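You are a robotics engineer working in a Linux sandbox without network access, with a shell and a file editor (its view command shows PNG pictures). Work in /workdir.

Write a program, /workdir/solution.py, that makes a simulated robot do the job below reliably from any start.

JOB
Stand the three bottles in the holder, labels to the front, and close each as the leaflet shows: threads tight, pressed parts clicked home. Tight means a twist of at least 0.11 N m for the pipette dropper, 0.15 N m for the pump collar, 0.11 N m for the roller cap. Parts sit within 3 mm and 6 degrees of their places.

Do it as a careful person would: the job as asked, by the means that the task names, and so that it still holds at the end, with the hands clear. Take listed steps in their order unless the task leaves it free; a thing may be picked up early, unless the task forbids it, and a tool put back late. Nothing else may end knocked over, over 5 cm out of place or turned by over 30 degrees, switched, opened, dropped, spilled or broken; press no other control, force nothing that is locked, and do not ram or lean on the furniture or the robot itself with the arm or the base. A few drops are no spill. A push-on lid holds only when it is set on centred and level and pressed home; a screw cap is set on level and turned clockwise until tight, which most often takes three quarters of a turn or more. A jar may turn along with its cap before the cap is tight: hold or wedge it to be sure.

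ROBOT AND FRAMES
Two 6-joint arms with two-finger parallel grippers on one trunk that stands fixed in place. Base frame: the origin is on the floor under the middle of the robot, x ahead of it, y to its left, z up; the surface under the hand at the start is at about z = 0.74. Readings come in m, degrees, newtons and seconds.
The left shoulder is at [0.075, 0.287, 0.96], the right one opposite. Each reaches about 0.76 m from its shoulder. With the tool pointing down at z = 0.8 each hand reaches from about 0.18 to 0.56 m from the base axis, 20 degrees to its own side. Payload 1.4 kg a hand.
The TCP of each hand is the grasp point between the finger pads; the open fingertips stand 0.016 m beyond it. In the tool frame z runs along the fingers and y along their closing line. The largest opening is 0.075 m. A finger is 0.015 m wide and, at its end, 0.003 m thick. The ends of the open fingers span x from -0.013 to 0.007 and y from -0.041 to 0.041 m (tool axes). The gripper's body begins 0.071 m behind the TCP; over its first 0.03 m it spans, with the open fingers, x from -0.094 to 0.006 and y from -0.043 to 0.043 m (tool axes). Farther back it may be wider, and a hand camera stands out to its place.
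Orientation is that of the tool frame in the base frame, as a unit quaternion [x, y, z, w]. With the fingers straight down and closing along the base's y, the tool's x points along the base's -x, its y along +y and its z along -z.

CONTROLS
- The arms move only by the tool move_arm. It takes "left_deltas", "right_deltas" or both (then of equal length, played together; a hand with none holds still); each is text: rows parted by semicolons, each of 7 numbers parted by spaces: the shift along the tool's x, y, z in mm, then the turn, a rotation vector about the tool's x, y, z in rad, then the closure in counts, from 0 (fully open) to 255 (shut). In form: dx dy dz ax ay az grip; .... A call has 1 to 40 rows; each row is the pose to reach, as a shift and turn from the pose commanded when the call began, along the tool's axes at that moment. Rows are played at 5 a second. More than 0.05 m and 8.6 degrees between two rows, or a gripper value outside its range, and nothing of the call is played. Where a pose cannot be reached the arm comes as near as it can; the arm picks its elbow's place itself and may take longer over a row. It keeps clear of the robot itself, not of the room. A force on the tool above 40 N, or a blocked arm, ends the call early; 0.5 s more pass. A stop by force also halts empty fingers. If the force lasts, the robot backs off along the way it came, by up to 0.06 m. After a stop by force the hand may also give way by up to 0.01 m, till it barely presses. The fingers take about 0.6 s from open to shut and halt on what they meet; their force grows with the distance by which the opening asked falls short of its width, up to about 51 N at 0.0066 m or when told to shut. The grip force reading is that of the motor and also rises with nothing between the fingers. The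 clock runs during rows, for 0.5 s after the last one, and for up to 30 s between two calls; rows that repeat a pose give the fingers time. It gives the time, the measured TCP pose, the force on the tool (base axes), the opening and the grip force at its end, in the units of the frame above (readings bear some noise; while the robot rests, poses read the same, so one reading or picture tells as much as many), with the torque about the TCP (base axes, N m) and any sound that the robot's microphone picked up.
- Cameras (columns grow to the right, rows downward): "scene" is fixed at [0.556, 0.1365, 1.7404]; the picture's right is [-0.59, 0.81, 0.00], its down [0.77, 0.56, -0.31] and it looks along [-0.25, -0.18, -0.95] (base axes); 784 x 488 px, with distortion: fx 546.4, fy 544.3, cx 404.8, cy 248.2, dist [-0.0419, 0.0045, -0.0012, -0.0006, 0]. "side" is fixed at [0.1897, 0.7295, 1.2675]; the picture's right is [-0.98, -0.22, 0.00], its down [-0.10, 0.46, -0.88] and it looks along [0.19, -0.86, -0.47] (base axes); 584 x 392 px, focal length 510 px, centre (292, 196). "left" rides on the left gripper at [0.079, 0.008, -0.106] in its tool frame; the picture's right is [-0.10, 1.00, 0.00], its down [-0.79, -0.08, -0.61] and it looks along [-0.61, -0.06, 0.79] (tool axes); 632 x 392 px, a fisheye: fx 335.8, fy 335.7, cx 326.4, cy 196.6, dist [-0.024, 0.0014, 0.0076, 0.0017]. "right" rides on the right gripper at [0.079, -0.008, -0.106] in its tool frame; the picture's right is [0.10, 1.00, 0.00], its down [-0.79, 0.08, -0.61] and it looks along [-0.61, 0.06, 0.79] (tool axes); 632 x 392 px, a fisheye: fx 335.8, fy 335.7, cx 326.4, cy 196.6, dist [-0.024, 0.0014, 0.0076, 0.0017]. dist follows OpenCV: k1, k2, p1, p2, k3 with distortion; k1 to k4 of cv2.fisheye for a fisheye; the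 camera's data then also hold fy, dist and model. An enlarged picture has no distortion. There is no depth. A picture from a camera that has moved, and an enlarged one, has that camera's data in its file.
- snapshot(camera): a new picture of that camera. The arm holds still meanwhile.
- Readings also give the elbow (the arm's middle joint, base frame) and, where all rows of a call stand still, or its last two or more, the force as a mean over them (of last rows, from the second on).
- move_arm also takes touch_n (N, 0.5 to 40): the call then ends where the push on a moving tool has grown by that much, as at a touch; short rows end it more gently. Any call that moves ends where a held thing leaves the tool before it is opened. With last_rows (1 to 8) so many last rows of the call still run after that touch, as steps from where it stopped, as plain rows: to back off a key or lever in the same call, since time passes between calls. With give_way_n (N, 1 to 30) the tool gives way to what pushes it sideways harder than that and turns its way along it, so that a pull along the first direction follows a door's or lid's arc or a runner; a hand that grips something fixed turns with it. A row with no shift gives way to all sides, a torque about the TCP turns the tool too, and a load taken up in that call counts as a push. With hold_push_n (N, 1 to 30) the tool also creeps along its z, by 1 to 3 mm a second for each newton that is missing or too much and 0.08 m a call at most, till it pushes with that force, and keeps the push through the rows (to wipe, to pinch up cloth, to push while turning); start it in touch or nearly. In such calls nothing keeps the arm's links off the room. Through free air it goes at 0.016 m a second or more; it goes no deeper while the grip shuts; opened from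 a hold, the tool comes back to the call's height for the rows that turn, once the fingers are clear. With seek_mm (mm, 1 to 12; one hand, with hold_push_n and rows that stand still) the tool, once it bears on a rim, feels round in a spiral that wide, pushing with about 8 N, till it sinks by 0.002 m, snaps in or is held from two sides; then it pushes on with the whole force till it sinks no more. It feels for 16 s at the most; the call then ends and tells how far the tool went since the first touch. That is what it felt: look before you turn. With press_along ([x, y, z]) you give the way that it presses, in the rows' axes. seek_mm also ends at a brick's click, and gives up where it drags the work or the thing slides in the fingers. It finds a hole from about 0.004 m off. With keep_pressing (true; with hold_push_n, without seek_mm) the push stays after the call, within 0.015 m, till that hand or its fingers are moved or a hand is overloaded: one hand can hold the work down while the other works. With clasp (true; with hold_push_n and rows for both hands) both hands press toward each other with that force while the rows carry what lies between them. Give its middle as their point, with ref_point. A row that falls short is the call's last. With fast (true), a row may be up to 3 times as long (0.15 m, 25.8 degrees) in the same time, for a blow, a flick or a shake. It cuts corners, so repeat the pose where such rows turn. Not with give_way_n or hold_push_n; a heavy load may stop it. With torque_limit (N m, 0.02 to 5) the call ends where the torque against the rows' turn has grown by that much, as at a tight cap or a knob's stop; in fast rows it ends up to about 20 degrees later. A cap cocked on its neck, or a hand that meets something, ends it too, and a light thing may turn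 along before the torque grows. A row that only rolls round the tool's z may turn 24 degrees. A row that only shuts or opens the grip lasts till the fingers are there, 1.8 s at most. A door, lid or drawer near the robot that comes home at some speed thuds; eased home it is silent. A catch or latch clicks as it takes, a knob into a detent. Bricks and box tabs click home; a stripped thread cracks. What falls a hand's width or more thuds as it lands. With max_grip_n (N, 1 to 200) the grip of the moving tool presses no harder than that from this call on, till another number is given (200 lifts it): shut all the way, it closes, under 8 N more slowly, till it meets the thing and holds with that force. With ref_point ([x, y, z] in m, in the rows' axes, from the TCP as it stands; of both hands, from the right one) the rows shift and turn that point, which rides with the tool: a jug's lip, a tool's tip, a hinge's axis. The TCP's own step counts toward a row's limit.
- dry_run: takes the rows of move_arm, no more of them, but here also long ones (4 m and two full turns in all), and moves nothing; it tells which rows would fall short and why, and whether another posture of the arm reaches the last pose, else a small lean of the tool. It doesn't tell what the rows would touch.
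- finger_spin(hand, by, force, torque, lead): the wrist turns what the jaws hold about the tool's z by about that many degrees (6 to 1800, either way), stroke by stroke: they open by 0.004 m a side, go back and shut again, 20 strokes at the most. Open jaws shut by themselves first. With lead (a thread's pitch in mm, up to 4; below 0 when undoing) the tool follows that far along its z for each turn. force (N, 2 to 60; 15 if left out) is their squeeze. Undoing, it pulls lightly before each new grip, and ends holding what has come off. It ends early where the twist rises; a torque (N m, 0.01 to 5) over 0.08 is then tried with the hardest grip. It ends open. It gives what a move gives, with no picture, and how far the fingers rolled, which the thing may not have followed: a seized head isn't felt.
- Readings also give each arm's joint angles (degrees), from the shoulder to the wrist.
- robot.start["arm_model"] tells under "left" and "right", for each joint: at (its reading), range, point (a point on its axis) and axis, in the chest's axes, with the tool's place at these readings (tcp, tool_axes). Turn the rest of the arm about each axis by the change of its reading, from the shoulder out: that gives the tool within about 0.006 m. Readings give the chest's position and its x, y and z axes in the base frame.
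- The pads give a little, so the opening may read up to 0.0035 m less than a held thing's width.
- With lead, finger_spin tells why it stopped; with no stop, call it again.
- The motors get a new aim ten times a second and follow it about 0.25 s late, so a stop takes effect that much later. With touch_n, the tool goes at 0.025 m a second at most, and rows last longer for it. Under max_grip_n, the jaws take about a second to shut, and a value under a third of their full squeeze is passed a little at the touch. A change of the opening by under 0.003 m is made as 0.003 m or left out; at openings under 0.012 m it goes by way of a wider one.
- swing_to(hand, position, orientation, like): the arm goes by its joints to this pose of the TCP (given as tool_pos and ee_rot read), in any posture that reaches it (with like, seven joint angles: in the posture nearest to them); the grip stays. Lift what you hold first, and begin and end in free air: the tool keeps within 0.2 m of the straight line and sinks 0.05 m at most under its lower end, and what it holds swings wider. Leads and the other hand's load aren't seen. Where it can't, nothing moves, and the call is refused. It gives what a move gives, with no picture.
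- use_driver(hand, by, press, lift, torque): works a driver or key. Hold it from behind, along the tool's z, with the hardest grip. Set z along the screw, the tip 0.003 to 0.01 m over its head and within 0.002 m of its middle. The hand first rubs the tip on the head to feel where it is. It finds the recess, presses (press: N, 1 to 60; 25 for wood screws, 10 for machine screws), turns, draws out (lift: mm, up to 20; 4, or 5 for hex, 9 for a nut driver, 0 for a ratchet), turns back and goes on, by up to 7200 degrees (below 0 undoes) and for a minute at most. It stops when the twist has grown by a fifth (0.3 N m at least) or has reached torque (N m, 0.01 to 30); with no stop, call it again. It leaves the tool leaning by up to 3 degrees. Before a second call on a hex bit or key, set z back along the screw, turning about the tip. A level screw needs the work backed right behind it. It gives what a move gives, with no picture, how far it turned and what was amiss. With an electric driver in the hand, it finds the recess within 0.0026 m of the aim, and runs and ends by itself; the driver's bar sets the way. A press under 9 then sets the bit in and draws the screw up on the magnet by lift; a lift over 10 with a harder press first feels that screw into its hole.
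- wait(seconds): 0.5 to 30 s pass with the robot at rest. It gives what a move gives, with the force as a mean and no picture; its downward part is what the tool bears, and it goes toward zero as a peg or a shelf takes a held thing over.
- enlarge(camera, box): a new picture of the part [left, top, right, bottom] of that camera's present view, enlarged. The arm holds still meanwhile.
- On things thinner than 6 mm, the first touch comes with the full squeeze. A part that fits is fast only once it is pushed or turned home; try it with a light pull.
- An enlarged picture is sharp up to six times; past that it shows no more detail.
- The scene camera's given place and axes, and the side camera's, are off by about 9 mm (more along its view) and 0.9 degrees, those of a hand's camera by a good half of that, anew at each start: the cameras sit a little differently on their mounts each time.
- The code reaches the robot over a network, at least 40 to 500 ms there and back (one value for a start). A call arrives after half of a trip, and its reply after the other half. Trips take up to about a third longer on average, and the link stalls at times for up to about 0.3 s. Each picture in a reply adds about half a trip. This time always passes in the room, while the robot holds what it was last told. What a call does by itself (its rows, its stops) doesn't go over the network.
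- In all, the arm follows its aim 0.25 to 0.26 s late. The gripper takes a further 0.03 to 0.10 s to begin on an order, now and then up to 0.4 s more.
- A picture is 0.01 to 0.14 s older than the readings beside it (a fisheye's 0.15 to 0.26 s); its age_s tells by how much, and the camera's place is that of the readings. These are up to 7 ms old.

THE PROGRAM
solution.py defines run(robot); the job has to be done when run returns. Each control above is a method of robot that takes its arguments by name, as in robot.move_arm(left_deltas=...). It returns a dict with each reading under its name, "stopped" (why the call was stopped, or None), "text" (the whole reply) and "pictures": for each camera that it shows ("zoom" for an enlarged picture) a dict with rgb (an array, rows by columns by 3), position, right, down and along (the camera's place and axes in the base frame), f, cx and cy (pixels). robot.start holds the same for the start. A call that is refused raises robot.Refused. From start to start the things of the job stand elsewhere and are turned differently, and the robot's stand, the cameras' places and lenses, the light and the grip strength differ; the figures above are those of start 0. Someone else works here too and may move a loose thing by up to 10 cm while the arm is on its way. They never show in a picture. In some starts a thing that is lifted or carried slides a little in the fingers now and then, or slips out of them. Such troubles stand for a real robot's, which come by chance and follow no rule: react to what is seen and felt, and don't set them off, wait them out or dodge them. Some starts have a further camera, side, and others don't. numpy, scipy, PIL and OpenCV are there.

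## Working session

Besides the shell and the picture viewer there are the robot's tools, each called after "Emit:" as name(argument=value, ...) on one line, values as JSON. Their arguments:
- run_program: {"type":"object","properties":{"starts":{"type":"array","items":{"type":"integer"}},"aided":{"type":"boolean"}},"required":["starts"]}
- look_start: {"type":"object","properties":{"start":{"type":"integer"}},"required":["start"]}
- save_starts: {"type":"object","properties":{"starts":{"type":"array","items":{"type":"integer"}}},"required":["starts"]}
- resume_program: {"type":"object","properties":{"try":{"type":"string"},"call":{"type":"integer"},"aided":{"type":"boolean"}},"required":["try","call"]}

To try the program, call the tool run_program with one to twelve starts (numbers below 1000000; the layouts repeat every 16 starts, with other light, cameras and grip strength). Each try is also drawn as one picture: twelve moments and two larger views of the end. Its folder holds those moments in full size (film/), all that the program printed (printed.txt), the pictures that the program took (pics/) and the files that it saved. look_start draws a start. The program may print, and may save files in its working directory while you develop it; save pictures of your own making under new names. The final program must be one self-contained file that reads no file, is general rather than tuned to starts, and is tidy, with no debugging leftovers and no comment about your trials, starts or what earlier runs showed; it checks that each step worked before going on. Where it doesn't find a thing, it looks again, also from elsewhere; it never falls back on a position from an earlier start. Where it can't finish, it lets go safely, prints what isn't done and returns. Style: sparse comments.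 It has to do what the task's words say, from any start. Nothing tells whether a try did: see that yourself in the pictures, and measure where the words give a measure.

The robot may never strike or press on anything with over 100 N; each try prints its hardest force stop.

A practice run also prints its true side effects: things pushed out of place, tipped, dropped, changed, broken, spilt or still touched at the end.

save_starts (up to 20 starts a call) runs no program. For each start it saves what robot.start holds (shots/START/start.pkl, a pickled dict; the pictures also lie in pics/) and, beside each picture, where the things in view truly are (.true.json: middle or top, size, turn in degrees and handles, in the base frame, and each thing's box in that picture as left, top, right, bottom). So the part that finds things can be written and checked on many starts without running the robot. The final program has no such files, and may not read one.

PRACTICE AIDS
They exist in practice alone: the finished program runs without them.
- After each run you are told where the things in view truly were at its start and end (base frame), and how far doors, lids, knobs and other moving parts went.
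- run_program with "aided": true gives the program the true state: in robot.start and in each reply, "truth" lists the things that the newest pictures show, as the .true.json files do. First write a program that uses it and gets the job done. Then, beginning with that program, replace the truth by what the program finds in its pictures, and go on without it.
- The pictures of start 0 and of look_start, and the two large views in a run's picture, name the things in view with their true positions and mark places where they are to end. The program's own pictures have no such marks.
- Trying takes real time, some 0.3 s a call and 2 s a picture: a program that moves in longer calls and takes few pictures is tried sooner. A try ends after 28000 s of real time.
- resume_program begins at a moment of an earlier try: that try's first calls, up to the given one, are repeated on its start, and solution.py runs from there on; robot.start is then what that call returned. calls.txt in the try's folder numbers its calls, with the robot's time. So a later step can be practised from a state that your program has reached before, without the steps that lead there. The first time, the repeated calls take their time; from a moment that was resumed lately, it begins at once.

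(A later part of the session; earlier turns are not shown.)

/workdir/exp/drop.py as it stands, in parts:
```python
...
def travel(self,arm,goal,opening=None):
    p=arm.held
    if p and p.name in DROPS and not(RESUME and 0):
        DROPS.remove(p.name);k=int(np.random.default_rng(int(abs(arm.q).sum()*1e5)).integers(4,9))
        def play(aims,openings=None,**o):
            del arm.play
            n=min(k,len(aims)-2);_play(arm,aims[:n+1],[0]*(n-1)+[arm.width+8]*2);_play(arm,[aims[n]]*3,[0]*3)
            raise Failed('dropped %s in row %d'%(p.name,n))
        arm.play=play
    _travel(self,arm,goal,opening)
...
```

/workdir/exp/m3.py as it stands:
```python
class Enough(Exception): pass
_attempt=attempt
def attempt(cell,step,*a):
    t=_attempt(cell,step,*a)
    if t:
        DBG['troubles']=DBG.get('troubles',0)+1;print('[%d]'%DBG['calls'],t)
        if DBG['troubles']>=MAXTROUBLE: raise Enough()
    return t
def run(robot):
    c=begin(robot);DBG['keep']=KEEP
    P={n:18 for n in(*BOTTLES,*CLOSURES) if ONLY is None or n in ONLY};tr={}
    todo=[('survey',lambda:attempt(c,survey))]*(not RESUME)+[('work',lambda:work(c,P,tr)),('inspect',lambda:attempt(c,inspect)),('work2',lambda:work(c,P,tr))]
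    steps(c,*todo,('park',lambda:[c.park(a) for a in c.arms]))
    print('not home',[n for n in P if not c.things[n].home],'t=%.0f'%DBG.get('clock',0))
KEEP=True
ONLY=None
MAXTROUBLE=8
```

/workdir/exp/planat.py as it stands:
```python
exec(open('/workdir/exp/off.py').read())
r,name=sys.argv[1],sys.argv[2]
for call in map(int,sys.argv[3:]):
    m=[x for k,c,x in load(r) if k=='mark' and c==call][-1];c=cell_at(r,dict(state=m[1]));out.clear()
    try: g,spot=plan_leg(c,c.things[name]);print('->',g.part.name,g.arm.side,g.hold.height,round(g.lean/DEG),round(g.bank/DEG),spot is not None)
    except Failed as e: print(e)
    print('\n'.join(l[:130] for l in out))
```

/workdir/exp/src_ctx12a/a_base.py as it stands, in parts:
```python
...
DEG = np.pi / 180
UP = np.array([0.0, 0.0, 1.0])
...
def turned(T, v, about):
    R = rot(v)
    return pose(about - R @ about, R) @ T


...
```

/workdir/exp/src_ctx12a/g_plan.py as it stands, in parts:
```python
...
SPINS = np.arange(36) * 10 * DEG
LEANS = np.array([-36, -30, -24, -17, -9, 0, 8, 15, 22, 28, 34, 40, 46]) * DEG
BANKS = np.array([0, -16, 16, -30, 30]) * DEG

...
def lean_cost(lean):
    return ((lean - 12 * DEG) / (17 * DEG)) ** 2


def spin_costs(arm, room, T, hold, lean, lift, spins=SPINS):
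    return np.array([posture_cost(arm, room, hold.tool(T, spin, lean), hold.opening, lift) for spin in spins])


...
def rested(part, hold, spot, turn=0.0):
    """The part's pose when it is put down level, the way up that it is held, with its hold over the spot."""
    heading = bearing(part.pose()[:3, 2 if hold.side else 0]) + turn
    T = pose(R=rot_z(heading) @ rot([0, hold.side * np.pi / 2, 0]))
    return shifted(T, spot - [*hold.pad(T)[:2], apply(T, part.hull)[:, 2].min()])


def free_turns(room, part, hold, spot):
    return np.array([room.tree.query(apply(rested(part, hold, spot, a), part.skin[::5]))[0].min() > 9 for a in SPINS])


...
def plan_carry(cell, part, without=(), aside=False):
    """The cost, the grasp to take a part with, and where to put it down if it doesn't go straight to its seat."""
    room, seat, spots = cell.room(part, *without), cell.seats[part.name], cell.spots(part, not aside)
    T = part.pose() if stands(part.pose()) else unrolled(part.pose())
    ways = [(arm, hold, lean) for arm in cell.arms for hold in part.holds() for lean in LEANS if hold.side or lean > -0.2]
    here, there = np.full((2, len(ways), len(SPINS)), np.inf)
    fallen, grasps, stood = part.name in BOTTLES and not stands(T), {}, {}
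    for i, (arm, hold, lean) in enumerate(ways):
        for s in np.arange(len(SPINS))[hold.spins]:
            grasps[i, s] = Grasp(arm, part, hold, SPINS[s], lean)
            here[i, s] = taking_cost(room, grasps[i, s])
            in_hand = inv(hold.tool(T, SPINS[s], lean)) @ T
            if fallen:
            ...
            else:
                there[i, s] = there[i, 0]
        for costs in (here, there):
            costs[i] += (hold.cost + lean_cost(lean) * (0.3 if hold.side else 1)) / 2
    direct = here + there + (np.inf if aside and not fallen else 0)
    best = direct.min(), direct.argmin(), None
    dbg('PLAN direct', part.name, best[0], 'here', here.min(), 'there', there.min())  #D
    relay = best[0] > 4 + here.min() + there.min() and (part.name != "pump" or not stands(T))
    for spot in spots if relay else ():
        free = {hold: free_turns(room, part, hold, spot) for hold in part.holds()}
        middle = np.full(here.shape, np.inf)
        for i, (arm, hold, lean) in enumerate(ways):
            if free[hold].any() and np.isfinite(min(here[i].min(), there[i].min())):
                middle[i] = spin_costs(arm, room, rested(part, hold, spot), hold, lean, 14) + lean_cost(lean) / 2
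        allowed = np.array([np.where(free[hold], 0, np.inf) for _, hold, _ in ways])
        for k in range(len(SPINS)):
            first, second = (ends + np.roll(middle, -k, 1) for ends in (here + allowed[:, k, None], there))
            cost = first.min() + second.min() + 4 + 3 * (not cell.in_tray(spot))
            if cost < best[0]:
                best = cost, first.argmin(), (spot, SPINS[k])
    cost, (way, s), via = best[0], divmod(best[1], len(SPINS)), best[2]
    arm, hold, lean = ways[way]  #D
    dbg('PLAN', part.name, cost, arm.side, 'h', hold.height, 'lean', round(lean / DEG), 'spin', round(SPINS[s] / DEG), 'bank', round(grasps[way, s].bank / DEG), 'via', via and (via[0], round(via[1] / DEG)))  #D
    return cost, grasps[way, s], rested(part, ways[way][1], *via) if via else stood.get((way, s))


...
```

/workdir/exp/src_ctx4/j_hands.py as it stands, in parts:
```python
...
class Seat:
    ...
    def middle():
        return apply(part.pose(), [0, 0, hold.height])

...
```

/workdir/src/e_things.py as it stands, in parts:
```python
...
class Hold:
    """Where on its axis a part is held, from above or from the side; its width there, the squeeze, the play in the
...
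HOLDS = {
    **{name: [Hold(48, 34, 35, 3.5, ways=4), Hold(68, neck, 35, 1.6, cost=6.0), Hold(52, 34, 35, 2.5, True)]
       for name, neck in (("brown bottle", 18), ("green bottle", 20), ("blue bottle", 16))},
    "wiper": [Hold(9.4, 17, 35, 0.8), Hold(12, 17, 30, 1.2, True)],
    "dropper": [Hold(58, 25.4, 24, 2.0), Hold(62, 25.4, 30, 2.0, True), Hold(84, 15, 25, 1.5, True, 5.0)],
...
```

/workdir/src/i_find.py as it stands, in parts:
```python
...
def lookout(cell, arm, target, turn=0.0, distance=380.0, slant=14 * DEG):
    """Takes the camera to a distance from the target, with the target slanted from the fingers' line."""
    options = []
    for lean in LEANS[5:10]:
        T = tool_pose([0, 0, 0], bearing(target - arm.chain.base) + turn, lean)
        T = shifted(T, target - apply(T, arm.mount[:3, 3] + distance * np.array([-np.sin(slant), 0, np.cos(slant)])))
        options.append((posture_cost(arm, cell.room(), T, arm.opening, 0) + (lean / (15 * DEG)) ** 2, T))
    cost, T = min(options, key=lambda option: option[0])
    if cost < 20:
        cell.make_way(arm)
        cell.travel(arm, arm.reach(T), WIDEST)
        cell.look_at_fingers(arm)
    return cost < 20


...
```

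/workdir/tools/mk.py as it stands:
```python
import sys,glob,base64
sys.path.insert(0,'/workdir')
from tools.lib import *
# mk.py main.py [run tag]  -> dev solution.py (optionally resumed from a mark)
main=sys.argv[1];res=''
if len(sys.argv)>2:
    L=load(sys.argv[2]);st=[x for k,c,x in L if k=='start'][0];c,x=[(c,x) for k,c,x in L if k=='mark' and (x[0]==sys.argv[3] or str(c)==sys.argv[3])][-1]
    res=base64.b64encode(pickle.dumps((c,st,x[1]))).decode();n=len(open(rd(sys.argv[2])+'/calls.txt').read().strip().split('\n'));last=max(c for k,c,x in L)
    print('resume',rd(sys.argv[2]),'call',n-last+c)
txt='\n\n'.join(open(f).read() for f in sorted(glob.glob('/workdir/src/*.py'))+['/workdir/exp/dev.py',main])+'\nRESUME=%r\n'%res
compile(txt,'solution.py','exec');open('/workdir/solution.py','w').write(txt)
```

```bash
cd /workdir; grep -n "LEANS" src/*.py | cut -c1-170; python3 - <<'E'
import sys; sys.path.insert(0,'/workdir')
from tools.ed import *
sub('src/g_plan.py','''LEANS = np.array([-36, -30, -24, -17, -9, 0, 8, 15, 22, 28, 34, 40, 46]) * DEG
''','''LEANS = np.array([-9, 0, 8, 15, 22, 28, 34, 40, 46]) * DEG
SIDE_LEANS = np.r_[np.array([-36, -30, -24, -17]) * DEG, LEANS, np.array([54, 62]) * DEG]
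''')
sub('src/g_plan.py','for lean in LEANS if hold.side or lean > -0.2]','for lean in (SIDE_LEANS if hold.side else LEANS)]')
sub('src/i_find.py','LEANS[5:10]','LEANS[1:6]')
sub('src/e_things.py','''Hold(68, neck, 35, 1.6, cost=6.0), Hold(52, 34, 35, 2.5, True)]
''','''Hold(68, neck, 35, 1.6, cost=6.0),
              Hold(52, 34, 35, 2.5, True), Hold(24, 34, 35, 2.5, True, 8.0)]
''')
E
time python3 exp/planat.py 38.60 "brown bottle" 64; time python3 exp/planat.py 38.59 "brown bottle" 260;  time python3 exp/planat.py 38.38 "blue bottle" 231
```

```text
src/g_plan.py:4:LEANS = np.array([-36, -30, -24, -17, -9, 0, 8, 15, 22, 28, 34, 40, 46]) * DEG
src/g_plan.py:179:    ways = [(arm, hold, lean) for arm in cell.arms for hold in part.holds() for lean in LEANS if hold.side or lean > -0.2]
src/g_plan.py:239:        for lean in LEANS[LEANS >= 0]:
src/i_find.py:261:    for lean in LEANS[5:10]:
no arm can take the brown bottle to its place
PLAN direct brown bottle inf here 3.18 there 1.26
PLAN brown bottle inf left h 52 lean -36 spin 0 bank -30 via None
no arm can take the brown bottle to its place
PLAN direct brown bottle inf here inf there 1.47
PLAN brown bottle inf left h 52 lean -36 spin 0 bank -30 via None
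-> blue bottle left 52 8 0 True
PLAN direct blue bottle 16.24 here 0.18 there 1.28
PLAN blue bottle 9.72 left h 52 lean 8 spin 0 bank 0 via (array([452.04, 118.92, 743.69]), 280)
real	0m8.479s
user	0m8.628s
sys	0m0.047s

real	0m5.741s
user	0m5.866s
sys	0m0.068s

real	0m12.640s
user	0m12.764s
sys	0m0.064s
```

```bash
cd /workdir; cp exp/src_ctx12a/g_plan.py src/g_plan.py; python3 - <<'E'
import sys; sys.path.insert(0,'/workdir')
from tools.ed import *
sub('src/i_find.py','LEANS[1:6]','LEANS[5:10]')
sub('src/e_things.py','Hold(24, 34, 35, 2.5, True, 8.0)','Hold(14, 34, 35, 2.5, True, 8.0)')
E
time python3 exp/planat.py 38.60 "brown bottle" 64;  bash tools/l.sh 38.40 44 90 "settle|pic |fit |LOOK|NOT SEEN|guesses|rivals|label|direct" 170
```

```text
no arm can take the brown bottle to its place
PLAN direct brown bottle inf here 5.98 there 1.47
PLAN brown bottle inf left h 52 lean -36 spin 0 bank -30 via None
[44] ===== brown t=89 real 99
[47] GLIMPSED brown [457.56 167.8 767.63] [0.08 0.98 -0.2] <brown [458 163 741 791] y75 t102>
[50] GLIMPSED brown [454.8 167.68 769.33] [0.08 0.97 -0.21] <brown [458 163 741 791] y75 t102>
[54] FOUND brown [456.69 169.58 769.17] [0.09 0.97 -0.22] <brown [458 163 741 791] y75 t102>
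[54] PLAN brown 10.109 left h 52 lean 8 spin 180 bank 0 via (array([446.57, 216.07, 743.75]), 40)
[56] hover [-4.95 -0.47 -1.75] opening 59.000 play 12.500
[56] close in [16.96 5.92 42.48] 45.837 seen
[59] close in [-1.76 2.56 -2.03] -2.484 seen
[60] close in [-1.63 1.23 -1.96] -2.395 
[61] close in [-1.33 1.64 -1.97] -2.298 seen
[62] gripped 33.900 from 59.100 rows 7 force 33.200
[64] ===== held brown t=173 real 235
[68] put down 0.906 [-1.7 0.6 2.7] <brown [453 195 744 779] y65 t91>
[71] left brown [476.64 171.55 761.85] [-93.24 47.27 93.8] <brown [453 195 744 778] y44 t90>
[71] ===== brown t=187 real 254
[71] PLAN brown 4.890 left h 52 lean 28 spin 180 bank 0 via None
[73] hover [-2.1 0.4 -1.] opening 59.000 play 10.359
[73] close in [14.86 1.48 32.75] 35.922 seen
[76] close in [-0.52 1.44 0.2] -0.066 seen
[77] TEXT ['stopped in row 5 (left hand): the force on the tool passed its limit at 40 N (the readings are from after the stop); the commanded pose is now the measured on
[77] TROUBLE the left arm was stopped: stopped in row 5 (left hand): the force on the tool passed its limit at 40 N (the readings are from after the stop); the commanded 
[83] ===== brown t=214 real 277
[83] PLAN brown 17.449 left h 52 lean 28 spin 180 bank 0 via None
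[85] hover [-2.29 0.79 -1.97] opening 53.000 play 9.500
[85] close in [13.96 1.67 31.95] 34.812 seen
[88] close in [-3.87 0.07 -2.11] -3.610 seen
[89] close in [0.39 -0.24 0.72] 0.824 
[90] close in [1.18 0.08 0.55] 1.032 seen
real	0m6.907s
user	0m6.991s
sys	0m0.063s
```

```bash
cd /workdir; python3 - <<'E'
import sys; sys.path.insert(0,'/workdir')
from tools.ed import *
sub('src/g_plan.py','''BANKS = np''','''# With more lean than this, the gripper's body meets the table before a lying part does.
FLATTEST = 34 * DEG
BANKS = np''')
sub('src/g_plan.py','''def free_turns(''','''def tipped(T, grasp):
    """A lying pose, tipped by as much as the grasp's lean is too great for the table."""
    excess = max(0, grasp.lean - FLATTEST) * grasp.hold.side
    return T @ turned(np.eye(4), [0, excess * np.cos(grasp.spin), 0], grasp.hold.height * UP)


def free_turns(''')
sub('src/g_plan.py','''    for spot in spots if relay else ():
''','''    there[[hold.side and lean > FLATTEST for _, hold, lean in ways]] = np.inf
    for spot in spots if relay else ():
''')
sub('src/g_plan.py','''                middle[i] = spin_costs(arm, room, rested(part, hold, spot), hold, lean, 14) + lean_cost(lean) / 2
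''','''                down = min(lean, FLATTEST) if hold.side else lean
                middle[i] = spin_costs(arm, room, rested(part, hold, spot), hold, down, 14) + lean_cost(lean) / 2
''')
sub('src/g_plan.py','''    return cost, grasps[way, s], rested(part, ways[way][1], *via) if via else stood.get((way, s))''','''    grasp = grasps[way, s]
    return cost, grasp, tipped(rested(part, grasp.hold, *via), grasp) if via else stood.get((way, s))''')
E
time python3 exp/planat.py 38.60 "brown bottle" 64; sed -n '/^def turned/,/^def /p' src/a_base.py;  bash tools/l.sh 38.60 336 396 "settle|pic |fit |LOOK|NOT SEEN|guesses|rivals|label|direct" 130 | head -40
```

```text
-> brown bottle left 14 46 0 True
PLAN direct brown bottle inf here 5.98 there 1.47
PLAN brown bottle 20.39 left h 14 lean 46 spin 0 bank 0 via (array([475., -45., 740.]), 260)
def turned(T, v, about):
    R = rot(v)
    return pose(about - R @ about, R) @ T


def between(A, B, s):
[336] ===== pump t=742 real 835
[336] PLAN pump 3.613 left h 2.500 lean 46 spin 180 bank 0 via None
[339] hover [-11.96 -0.68 1.16] opening 45.000 play 12.500
[341] hover [-0.04 0.97 -0.55] opening 45.000 play 12.500
[341] close in [17.33 -0.79 23.57] 29.246 seen
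[344] close in [-2.25 -2.05 -1.73] -2.738 seen
[345] close in [2.4 -1.77 2.39] 3.361 
[346] close in [-2.01 0.43 -1.93] -2.759 
[347] close in [-2.73 -0.15 -0.15] -1.790 
[348] close in [-2.9 -0.67 -0.35] -2.048 seen
[349] close in [9.48 2.26 4.05] 9.167 
[352] close in [5.57 0.05 4.06] 6.638 seen
[353] close in [-1.16 -0.24 -2.22] -2.464 
[354] close in [3.08 0.44 0.75] 2.504 
[355] close in [2.54 0.64 1.67] 2.886 
[356] close in [-2.48 -1.68 -1.27] -2.533 
[357] close in [-2.84 -0.87 -1.45] -2.890 seen
[358] close in [1.12 0.34 2.18] 2.405 
[359] TROUBLE the fingers don't get round the pump
[363] ===== pump t=821 real 913
[363] PLAN pump 14.137 right h 2.500 lean 34 spin 180 bank 0 via None
[363] PLAN pump 14.137 right h 2.500 lean 34 spin 180 bank 0 via None
[366] hover [-0.11 -3.05 -0.09] opening 45.000 play 12.500
[366] close in [14.55 2.67 25.24] 29.097 seen
[369] close in [1.03 2.04 0.58] 0.961 seen
[370] gripped 18.300 from 44.500 rows 6 force 22.700
[372] ===== held pump t=844 real 934
[372] turn 350.000 cost 3.001 rise 10.667
[376] ===== over pump t=856 real 947
[376] turn 350.000 cost 3.048 rise 10.667
[379] line up [-3.47 -2.23] aim [0. 0.] gap 5.595 tilt [1.04 1.79 -0.43] <pump [497 62 832 912] y172 t2> <green [499 64 754 828] y
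[381] line up [-1.9 0.28] aim [0. 0.] gap 9.088 tilt [2.59 1.16 -0.86] <pump [498 65 835 915] y172 t2> <green [499 64 754 828] y-1
[383] line up [0.03 1.36] aim [0. 0.] gap 15.648 tilt [3.93 0.36 -0.76] <pump [500 66 841 921] y172 t4> <green [499 64 754 828] y-
[384] swung in [-0.86 -0.28 51.16] entry 58 [-1.3 -2.9 2.9] lag [0. 1.62 -0.25 0.04 -0.06 -0.01]
[385] seen [-1. -0.02 50.81] <pump [498 63 820 899] y172 t1> <green [499 64 754 828] y-12 t0>
[386] sink [-1.55 1.88 29.66] [-0.2 1.9 2.5]
[387] sink [-0.8 0.8 13.36] [-0.1 1.8 2.9]
[388] down [-0.87 1.99 13.15] [-1.3 -1.6 -0.4] <pump [499 64 781 861] y172 t1> <green [499 64 754 828] y-12 t0>
[391] left pump [-0.03 0.55 75.7] [-0.34 0.43 -9.63] <pump [499 64 770 849] y169 t0>
[391] ===== inspect t=885 real 977
real	0m6.610s
user	0m6.633s
sys	0m0.082s
```

```bash
cd /workdir; for f in runs/0[23]*/log.txt; do awk -v f=$f '/=====/{m=$0} /TROUBLE.*left the tool/{print f, m, $0}' $f; done | sed -E 's/runs.//; s/.log.txt//; s/ t=.*TROUBLE//; s/arm was stopped: stopped//; s/\(.*//' | head -30
```

```text
028_start57 [44] ===== held brown bottle the right  in row 6 
030_start44 [128] ===== held green bottle the left  in row 6 
030_start53 [28] ===== brown bottle the left  in row 3 
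032_start52 [57] ===== held brown bottle the right  in row 6 
033_start4 [171] ===== held blue bottle the left  in row 7 
034_start3 [92] ===== held brown bottle the right  in row 5 
034_start4 [66] ===== held brown bottle the right  in row 5 
035_start23 [118] ===== held blue bottle the right  in row 5 
037_start70 [454] ===== pump the right  in row 5 
037_start70 [466] ===== pump the right  in row 6 
```

```bash
cd /workdir; sed -i 's/^DROPS=list(BOTTLES)+.*/DROPS=list(BOTTLES)/; s/^ONLY=list(BOTTLES)+.*/ONLY=list(BOTTLES)/; s/integers(4,9)/integers(4,8)/' exp/drop.py; python3 tools/mk.py exp/drop.py
```

```text
(no output)
```

Emit:
run_program(starts=[83,75,76,84,88,98], aided=true)

```text
start 83: the program ran to its end; ended at 655 s after 285 calls; force stops 0; side effects: none; picture: runs/039_start83/film.png
truly, at the start (base frame, m): capping holder middle [0.493, -0.075, 0.758], turned -154.0 degrees; dropper show bottle middle [0.609, 0.079, 0.781], turned -88.0 degrees; spray show bottle middle [0.536, 0.16, 0.781], turned -88.0 degrees; roller show bottle middle [0.611, 0.163, 0.781], turned -88.0 degrees; spray pump middle [0.605, -0.407, 0.789], turned -88.0 degrees; neck wiper middle [0.535, -0.323, 0.75], turned -88.0 degrees; pipette dropper middle [0.605, -0.28, 0.754], turned 151.0 degrees; pump collar middle [0.538, -0.423, 0.751], turned -88.0 degrees; spray button middle [0.464, -0.375, 0.751], turned -88.0 degrees; spray cover middle [0.469, 0.158, 0.767], turned -88.0 degrees; roller ball middle [0.537, -0.373, 0.755], turned -88.0 degrees; roller cap middle [0.494, 0.075, 0.759], turned -88.0 degrees; show bottle tray middle [0.543, 0.119, 0.745], turned -88.0 degrees; closure tray middle [0.532, -0.373, 0.774], turned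 -88.0 degrees
truly, at the end (base frame, m): capping holder middle [0.493, -0.075, 0.758], turned -154.0 degrees; dropper show bottle middle [0.552, -0.05, 0.791], turned -155.0 degrees; spray show bottle middle [0.495, -0.079, 0.791], turned -154.0 degrees; roller show bottle middle [0.437, -0.107, 0.791], turned -154.0 degrees; spray pump middle [0.605, -0.407, 0.789], turned -88.0 degrees; neck wiper middle [0.535, -0.323, 0.75], turned -88.0 degrees; pipette dropper middle [0.605, -0.28, 0.754], turned 170.0 degrees; pump collar middle [0.538, -0.423, 0.751], turned -88.0 degrees; spray button middle [0.464, -0.375, 0.751], turned -88.0 degrees; spray cover middle [0.469, 0.158, 0.767], turned -88.0 degrees; roller ball middle [0.537, -0.373, 0.755], turned -88.0 degrees; roller cap middle [0.494, 0.075, 0.759], turned -88.0 degrees
[43] dropped brown bottle in row 6
[138] dropped green bottle in row 7
[250] dropped blue bottle in row 4
not home [] t=655

start 75: the program ran to its end; ended at 775 s after 316 calls; force stops 0; side effects: none; picture: runs/039_start75/film.png
truly, at the start (base frame, m): capping holder middle [0.586, -0.122, 0.758], turned -85.0 degrees; dropper show bottle middle [0.584, 0.105, 0.781], turned -88.0 degrees; spray show bottle middle [0.511, 0.187, 0.781], turned -88.0 degrees; roller show bottle middle [0.586, 0.189, 0.781], turned -88.0 degrees; spray pump middle [0.603, -0.382, 0.789], turned -81.0 degrees; neck wiper middle [0.523, -0.307, 0.75], turned -81.0 degrees; pipette dropper middle [0.461, -0.321, 0.757], turned 155.0 degrees; pump collar middle [0.539, -0.406, 0.751], turned -81.0 degrees; spray button middle [0.459, -0.368, 0.751], turned -81.0 degrees; spray cover middle [0.444, 0.184, 0.767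], turned -88.0 degrees; roller ball middle [0.531, -0.357, 0.755], turned -81.0 degrees; roller cap middle [0.469, 0.101, 0.759], turned -88.0 degrees; closure tray middle [0.526, -0.357, 0.774], turned -81.0 degrees
truly, at the end (base frame, m): capping holder middle [0.586, -0.122, 0.758], turned -85.0 degrees; dropper show bottle middle [0.583, -0.058, 0.791], turned -85.0 degrees; spray show bottle middle [0.589, -0.122, 0.791], turned -85.0 degrees; roller show bottle middle [0.595, -0.186, 0.791], turned -85.0 degrees; spray pump middle [0.603, -0.382, 0.789], turned -81.0 degrees; neck wiper middle [0.523, -0.307, 0.75], turned -81.0 degrees; pipette dropper middle [0.461, -0.321, 0.757], turned 155.0 degrees; pump collar middle [0.539, -0.406, 0.751], turned -81.0 degrees; spray button middle [0.459, -0.368, 0.751], turned -81.0 degrees; spray cover middle [0.444, 0.184, 0.767], turned -88.0 degrees; roller ball middle [0.531, -0.357, 0.755], turned -81.0 degrees; roller cap middle [0.469, 0.101, 0.759], turned -88.0 degrees
[42] dropped brown bottle in row 6
[158] dropped green bottle in row 5
[220] dropped blue bottle in row 5
not home [] t=774

start 76: the program ran to its end; ended at 612 s after 262 calls; force stops 0; side effects: none; picture: runs/039_start76/film.png
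truly, at the start (base frame, m): capping holder middle [0.499, 0.06, 0.758], turned -11.0 degrees; dropper show bottle middle [0.604, 0.236, 0.781], turned -88.0 degrees; spray show bottle middle [0.53, 0.317, 0.781], turned -88.0 degrees; roller show bottle middle [0.605, 0.32, 0.781], turned -88.0 degrees; spray pump middle [0.582, -0.255, 0.789], turned -100.0 degrees; neck wiper middle [0.531, -0.158, 0.75], turned -100.0 degrees; pipette dropper middle [0.524, -0.269, 0.761], turned 15.0 degrees; pump collar middle [0.513, -0.257, 0.751], turned -100.0 degrees; spray button middle [0.45, -0.195, 0.751], turned -100.0 degrees; spray cover middle [0.463, 0.314, 0.767], turned -88.0 degrees; roller ball middle [0.522, -0.208, 0.755], turned -100.0 degrees; roller cap middle [0.489, 0.231, 0.759], turned -88.0 degrees; closure tray middle [0.517, -0.207, 0.774], turned -100.0 degrees; show bottle tray middle [0.537, 0.275, 0.745], turned -88.0 degrees
truly, at the end (base frame, m): capping holder middle [0.499, 0.06, 0.758], turned -11.0 degrees; dropper show bottle middle [0.436, 0.076, 0.791], turned -11.0 degrees; spray show bottle middle [0.499, 0.064, 0.791], turned -12.0 degrees; roller show bottle middle [0.562, 0.051, 0.791], turned -12.0 degrees; spray pump middle [0.582, -0.255, 0.789], turned -100.0 degrees; neck wiper middle [0.531, -0.158, 0.75], turned -100.0 degrees; pipette dropper middle [0.524, -0.269, 0.761], turned 15.0 degrees; pump collar middle [0.513, -0.257, 0.751], turned -100.0 degrees; spray button middle [0.45, -0.195, 0.751], turned -100.0 degrees; spray cover middle [0.463, 0.314, 0.767], turned -88.0 degrees; roller ball middle [0.522, -0.208, 0.755], turned -100.0 degrees; roller cap middle [0.489, 0.231, 0.759], turned -88.0 degrees
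[60] dropped brown bottle in row 6
[158] dropped green bottle in row 4
[205] dropped blue bottle in row 7
not home [] t=612

start 84: the program ran to its end; ended at 600 s after 256 calls; force stops 0; side effects: none; picture: runs/039_start84/film.png
truly, at the start (base frame, m): capping holder middle [0.544, -0.163, 0.758], turned -22.0 degrees; dropper show bottle middle [0.587, 0.021, 0.781], turned -126.0 degrees; spray show bottle middle [0.579, 0.13, 0.781], turned -126.0 degrees; roller show bottle middle [0.64, 0.086, 0.781], turned -126.0 degrees; spray pump middle [0.602, -0.401, 0.789], turned -85.0 degrees; neck wiper middle [0.528, -0.322, 0.75], turned -85.0 degrees; pipette dropper middle [0.487, -0.451, 0.757], turned 82.0 degrees; pump collar middle [0.537, -0.421, 0.751], turned -85.0 degrees; spray button middle [0.46, -0.378, 0.751], turned -85.0 degrees; spray cover middle [0.525, 0.169, 0.767], turned -126.0 degrees; roller ball middle [0.532, -0.371, 0.755], turned -85.0 degrees; roller cap middle [0.494, 0.088, 0.759], turned -126.0 degrees; closure tray middle [0.527, -0.372, 0.774], turned -85.0 degrees
truly, at the end (base frame, m): capping holder middle [0.544, -0.163, 0.758], turned -22.0 degrees; dropper show bottle middle [0.486, -0.134, 0.791], turned -22.0 degrees; spray show bottle middle [0.545, -0.158, 0.791], turned -22.0 degrees; roller show bottle middle [0.604, -0.183, 0.791], turned -22.0 degrees; spray pump middle [0.602, -0.401, 0.789], turned -85.0 degrees; neck wiper middle [0.528, -0.322, 0.75], turned -85.0 degrees; pipette dropper middle [0.496, -0.452, 0.757], turned -8.0 degrees; pump collar middle [0.537, -0.421, 0.751], turned -85.0 degrees; spray button middle [0.46, -0.378, 0.751], turned -85.0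 degrees; spray cover middle [0.525, 0.169, 0.767], turned -126.0 degrees; roller ball middle [0.532, -0.371, 0.755], turned -85.0 degrees; roller cap middle [0.494, 0.088, 0.759], turned -126.0 degrees
[43] dropped brown bottle in row 6
[113] dropped green bottle in row 6
[187] dropped blue bottle in row 5
not home [] t=600

start 88: the program ran to its end; ended at 815 s after 324 calls; force stops 0; side effects: none; picture: runs/039_start88/film.png
truly, at the start (base frame, m): capping holder middle [0.392, 0.003, 0.758], turned -97.0 degrees; dropper show bottle middle [0.485, 0.188, 0.781], turned -105.0 degrees; spray show bottle middle [0.438, 0.287, 0.781], turned -105.0 degrees; roller show bottle middle [0.511, 0.268, 0.781], turned -105.0 degrees; spray pump middle [0.481, -0.295, 0.789], turned -91.0 degrees; neck wiper middle [0.415, -0.208, 0.75], turned -91.0 degrees; pipette dropper middle [0.483, -0.184, 0.764], turned 162.0 degrees; pump collar middle [0.414, -0.308, 0.751], turned -91.0 degrees; spray button middle [0.342, -0.257, 0.751], turned -91.0 degrees; spray cover middle [0.373, 0.304, 0.767], turned -105.0 degrees; roller ball middle [0.415, -0.258, 0.755], turned -91.0 degrees; roller cap middle [0.373, 0.217, 0.759], turned -105.0 degrees; closure tray middle [0.41, -0.258, 0.774], turned -91.0 degrees; show bottle tray middle [0.432, 0.245, 0.745], turned -105.0 degrees; face cloth middle [0.596, 0.466, 0.758], its own corners [[0.694, 0.554, 0.756], [0.505, 0.555, 0.747], [0.496, 0.403, 0.747], [0.694, 0.376, 0.751]], 39% lying open; face cloth tray middle [0.595, 0.465, 0.76], turned -90.0 degrees
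truly, at the end (base frame, m): capping holder middle [0.392, 0.003, 0.758], turned -97.0 degrees; dropper show bottle middle [0.403, 0.067, 0.791], turned -97.0 degrees; spray show bottle middle [0.396, 0.003, 0.791], turned -96.0 degrees; roller show bottle middle [0.388, -0.06, 0.791], turned -97.0 degrees; spray pump middle [0.481, -0.295, 0.789], turned -91.0 degrees; neck wiper middle [0.415, -0.208, 0.75], turned -91.0 degrees; pipette dropper middle [0.482, -0.187, 0.762], turned -102.0 degrees; pump collar middle [0.414, -0.308, 0.751], turned -91.0 degrees; spray button middle [0.342, -0.257, 0.751], turned -91.0 degrees; spray cover middle [0.373, 0.304, 0.767], turned -105.0 degrees; roller ball middle [0.415, -0.258, 0.755], turned -91.0 degrees; roller cap middle [0.373, 0.217, 0.759], turned -105.0 degrees
[47] dropped brown bottle in row 4
[138] dropped green bottle in row 4
[159] the left arm was stopped: stopped in row 12 (left hand): the held thing left the tool; the commanded pose is now the measured one
[246] dropped blue bottle in row 4
not home [] t=815

start 98: the program ran to its end; ended at 675 s after 261 calls; force stops 0; side effects: none; picture: runs/039_start98/film.png
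truly, at the start (base frame, m): capping holder middle [0.391, -0.19, 0.758], turned -172.0 degrees; dropper show bottle middle [0.533, 0.057, 0.781], turned -86.0 degrees; spray show bottle middle [0.457, 0.136, 0.781], turned -86.0 degrees; roller show bottle middle [0.532, 0.141, 0.781], turned -86.0 degrees; spray pump middle [0.483, -0.41, 0.789], turned -92.0 degrees; neck wiper middle [0.419, -0.322, 0.75], turned -92.0 degrees; pipette dropper middle [0.32, -0.43, 0.757], turned 35.0 degrees; pump collar middle [0.416, -0.422, 0.751], turned -92.0 degrees; spray button middle [0.344, -0.37, 0.751], turned -92.0 degrees; spray cover middle [0.391, 0.131, 0.767], turned -86.0 degrees; roller ball middle [0.417, -0.372, 0.755], turned -92.0 degrees; roller cap middle [0.418, 0.049, 0.759], turned -86.0 degrees; closure tray middle [0.412, -0.372, 0.774], turned -92.0 degrees; face cloth middle [0.596, 0.366, 0.758], its own corners [[0.694, 0.454, 0.756], [0.505, 0.455, 0.747], [0.496, 0.303, 0.747], [0.694, 0.276, 0.751]], 39% lying open; face cloth tray middle [0.595, 0.365, 0.76], turned -90.0 degrees; show bottle tray middle [0.465, 0.094, 0.745], turned -86.0 degrees
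truly, at the end (base frame, m): capping holder middle [0.391, -0.19, 0.758], turned -172.0 degrees; dropper show bottle middle [0.456, -0.186, 0.791], turned -172.0 degrees; spray show bottle middle [0.392, -0.195, 0.791], turned -173.0 degrees; roller show bottle middle [0.327, -0.203, 0.791], turned -172.0 degrees; spray pump middle [0.483, -0.41, 0.789], turned -92.0 degrees; neck wiper middle [0.419, -0.322, 0.75], turned -92.0 degrees; pipette dropper middle [0.329, -0.444, 0.756], turned -60.0 degrees; pump collar middle [0.416, -0.422, 0.751], turned -92.0 degrees; spray button middle [0.344, -0.37, 0.751], turned -92.0 degrees; spray cover middle [0.391, 0.131, 0.767], turned -86.0 degrees; roller ball middle [0.417, -0.372, 0.755], turned -92.0 degrees; roller cap middle [0.418, 0.049, 0.759], turned -86.0 degrees
[48] dropped brown bottle in row 5
[148] dropped green bottle in row 6
[203] dropped blue bottle in row 7
not home [] t=675
```

```bash
cd /workdir; sed -i 's/^MAXTROUBLE=8/MAXTROUBLE=14/' exp/m3.py; python3 tools/mk.py exp/m3.py; df -h . | tail -1; du -sh runs
```

```text
/dev/vda        252G   13G   69G  16% /
11G	runs
```

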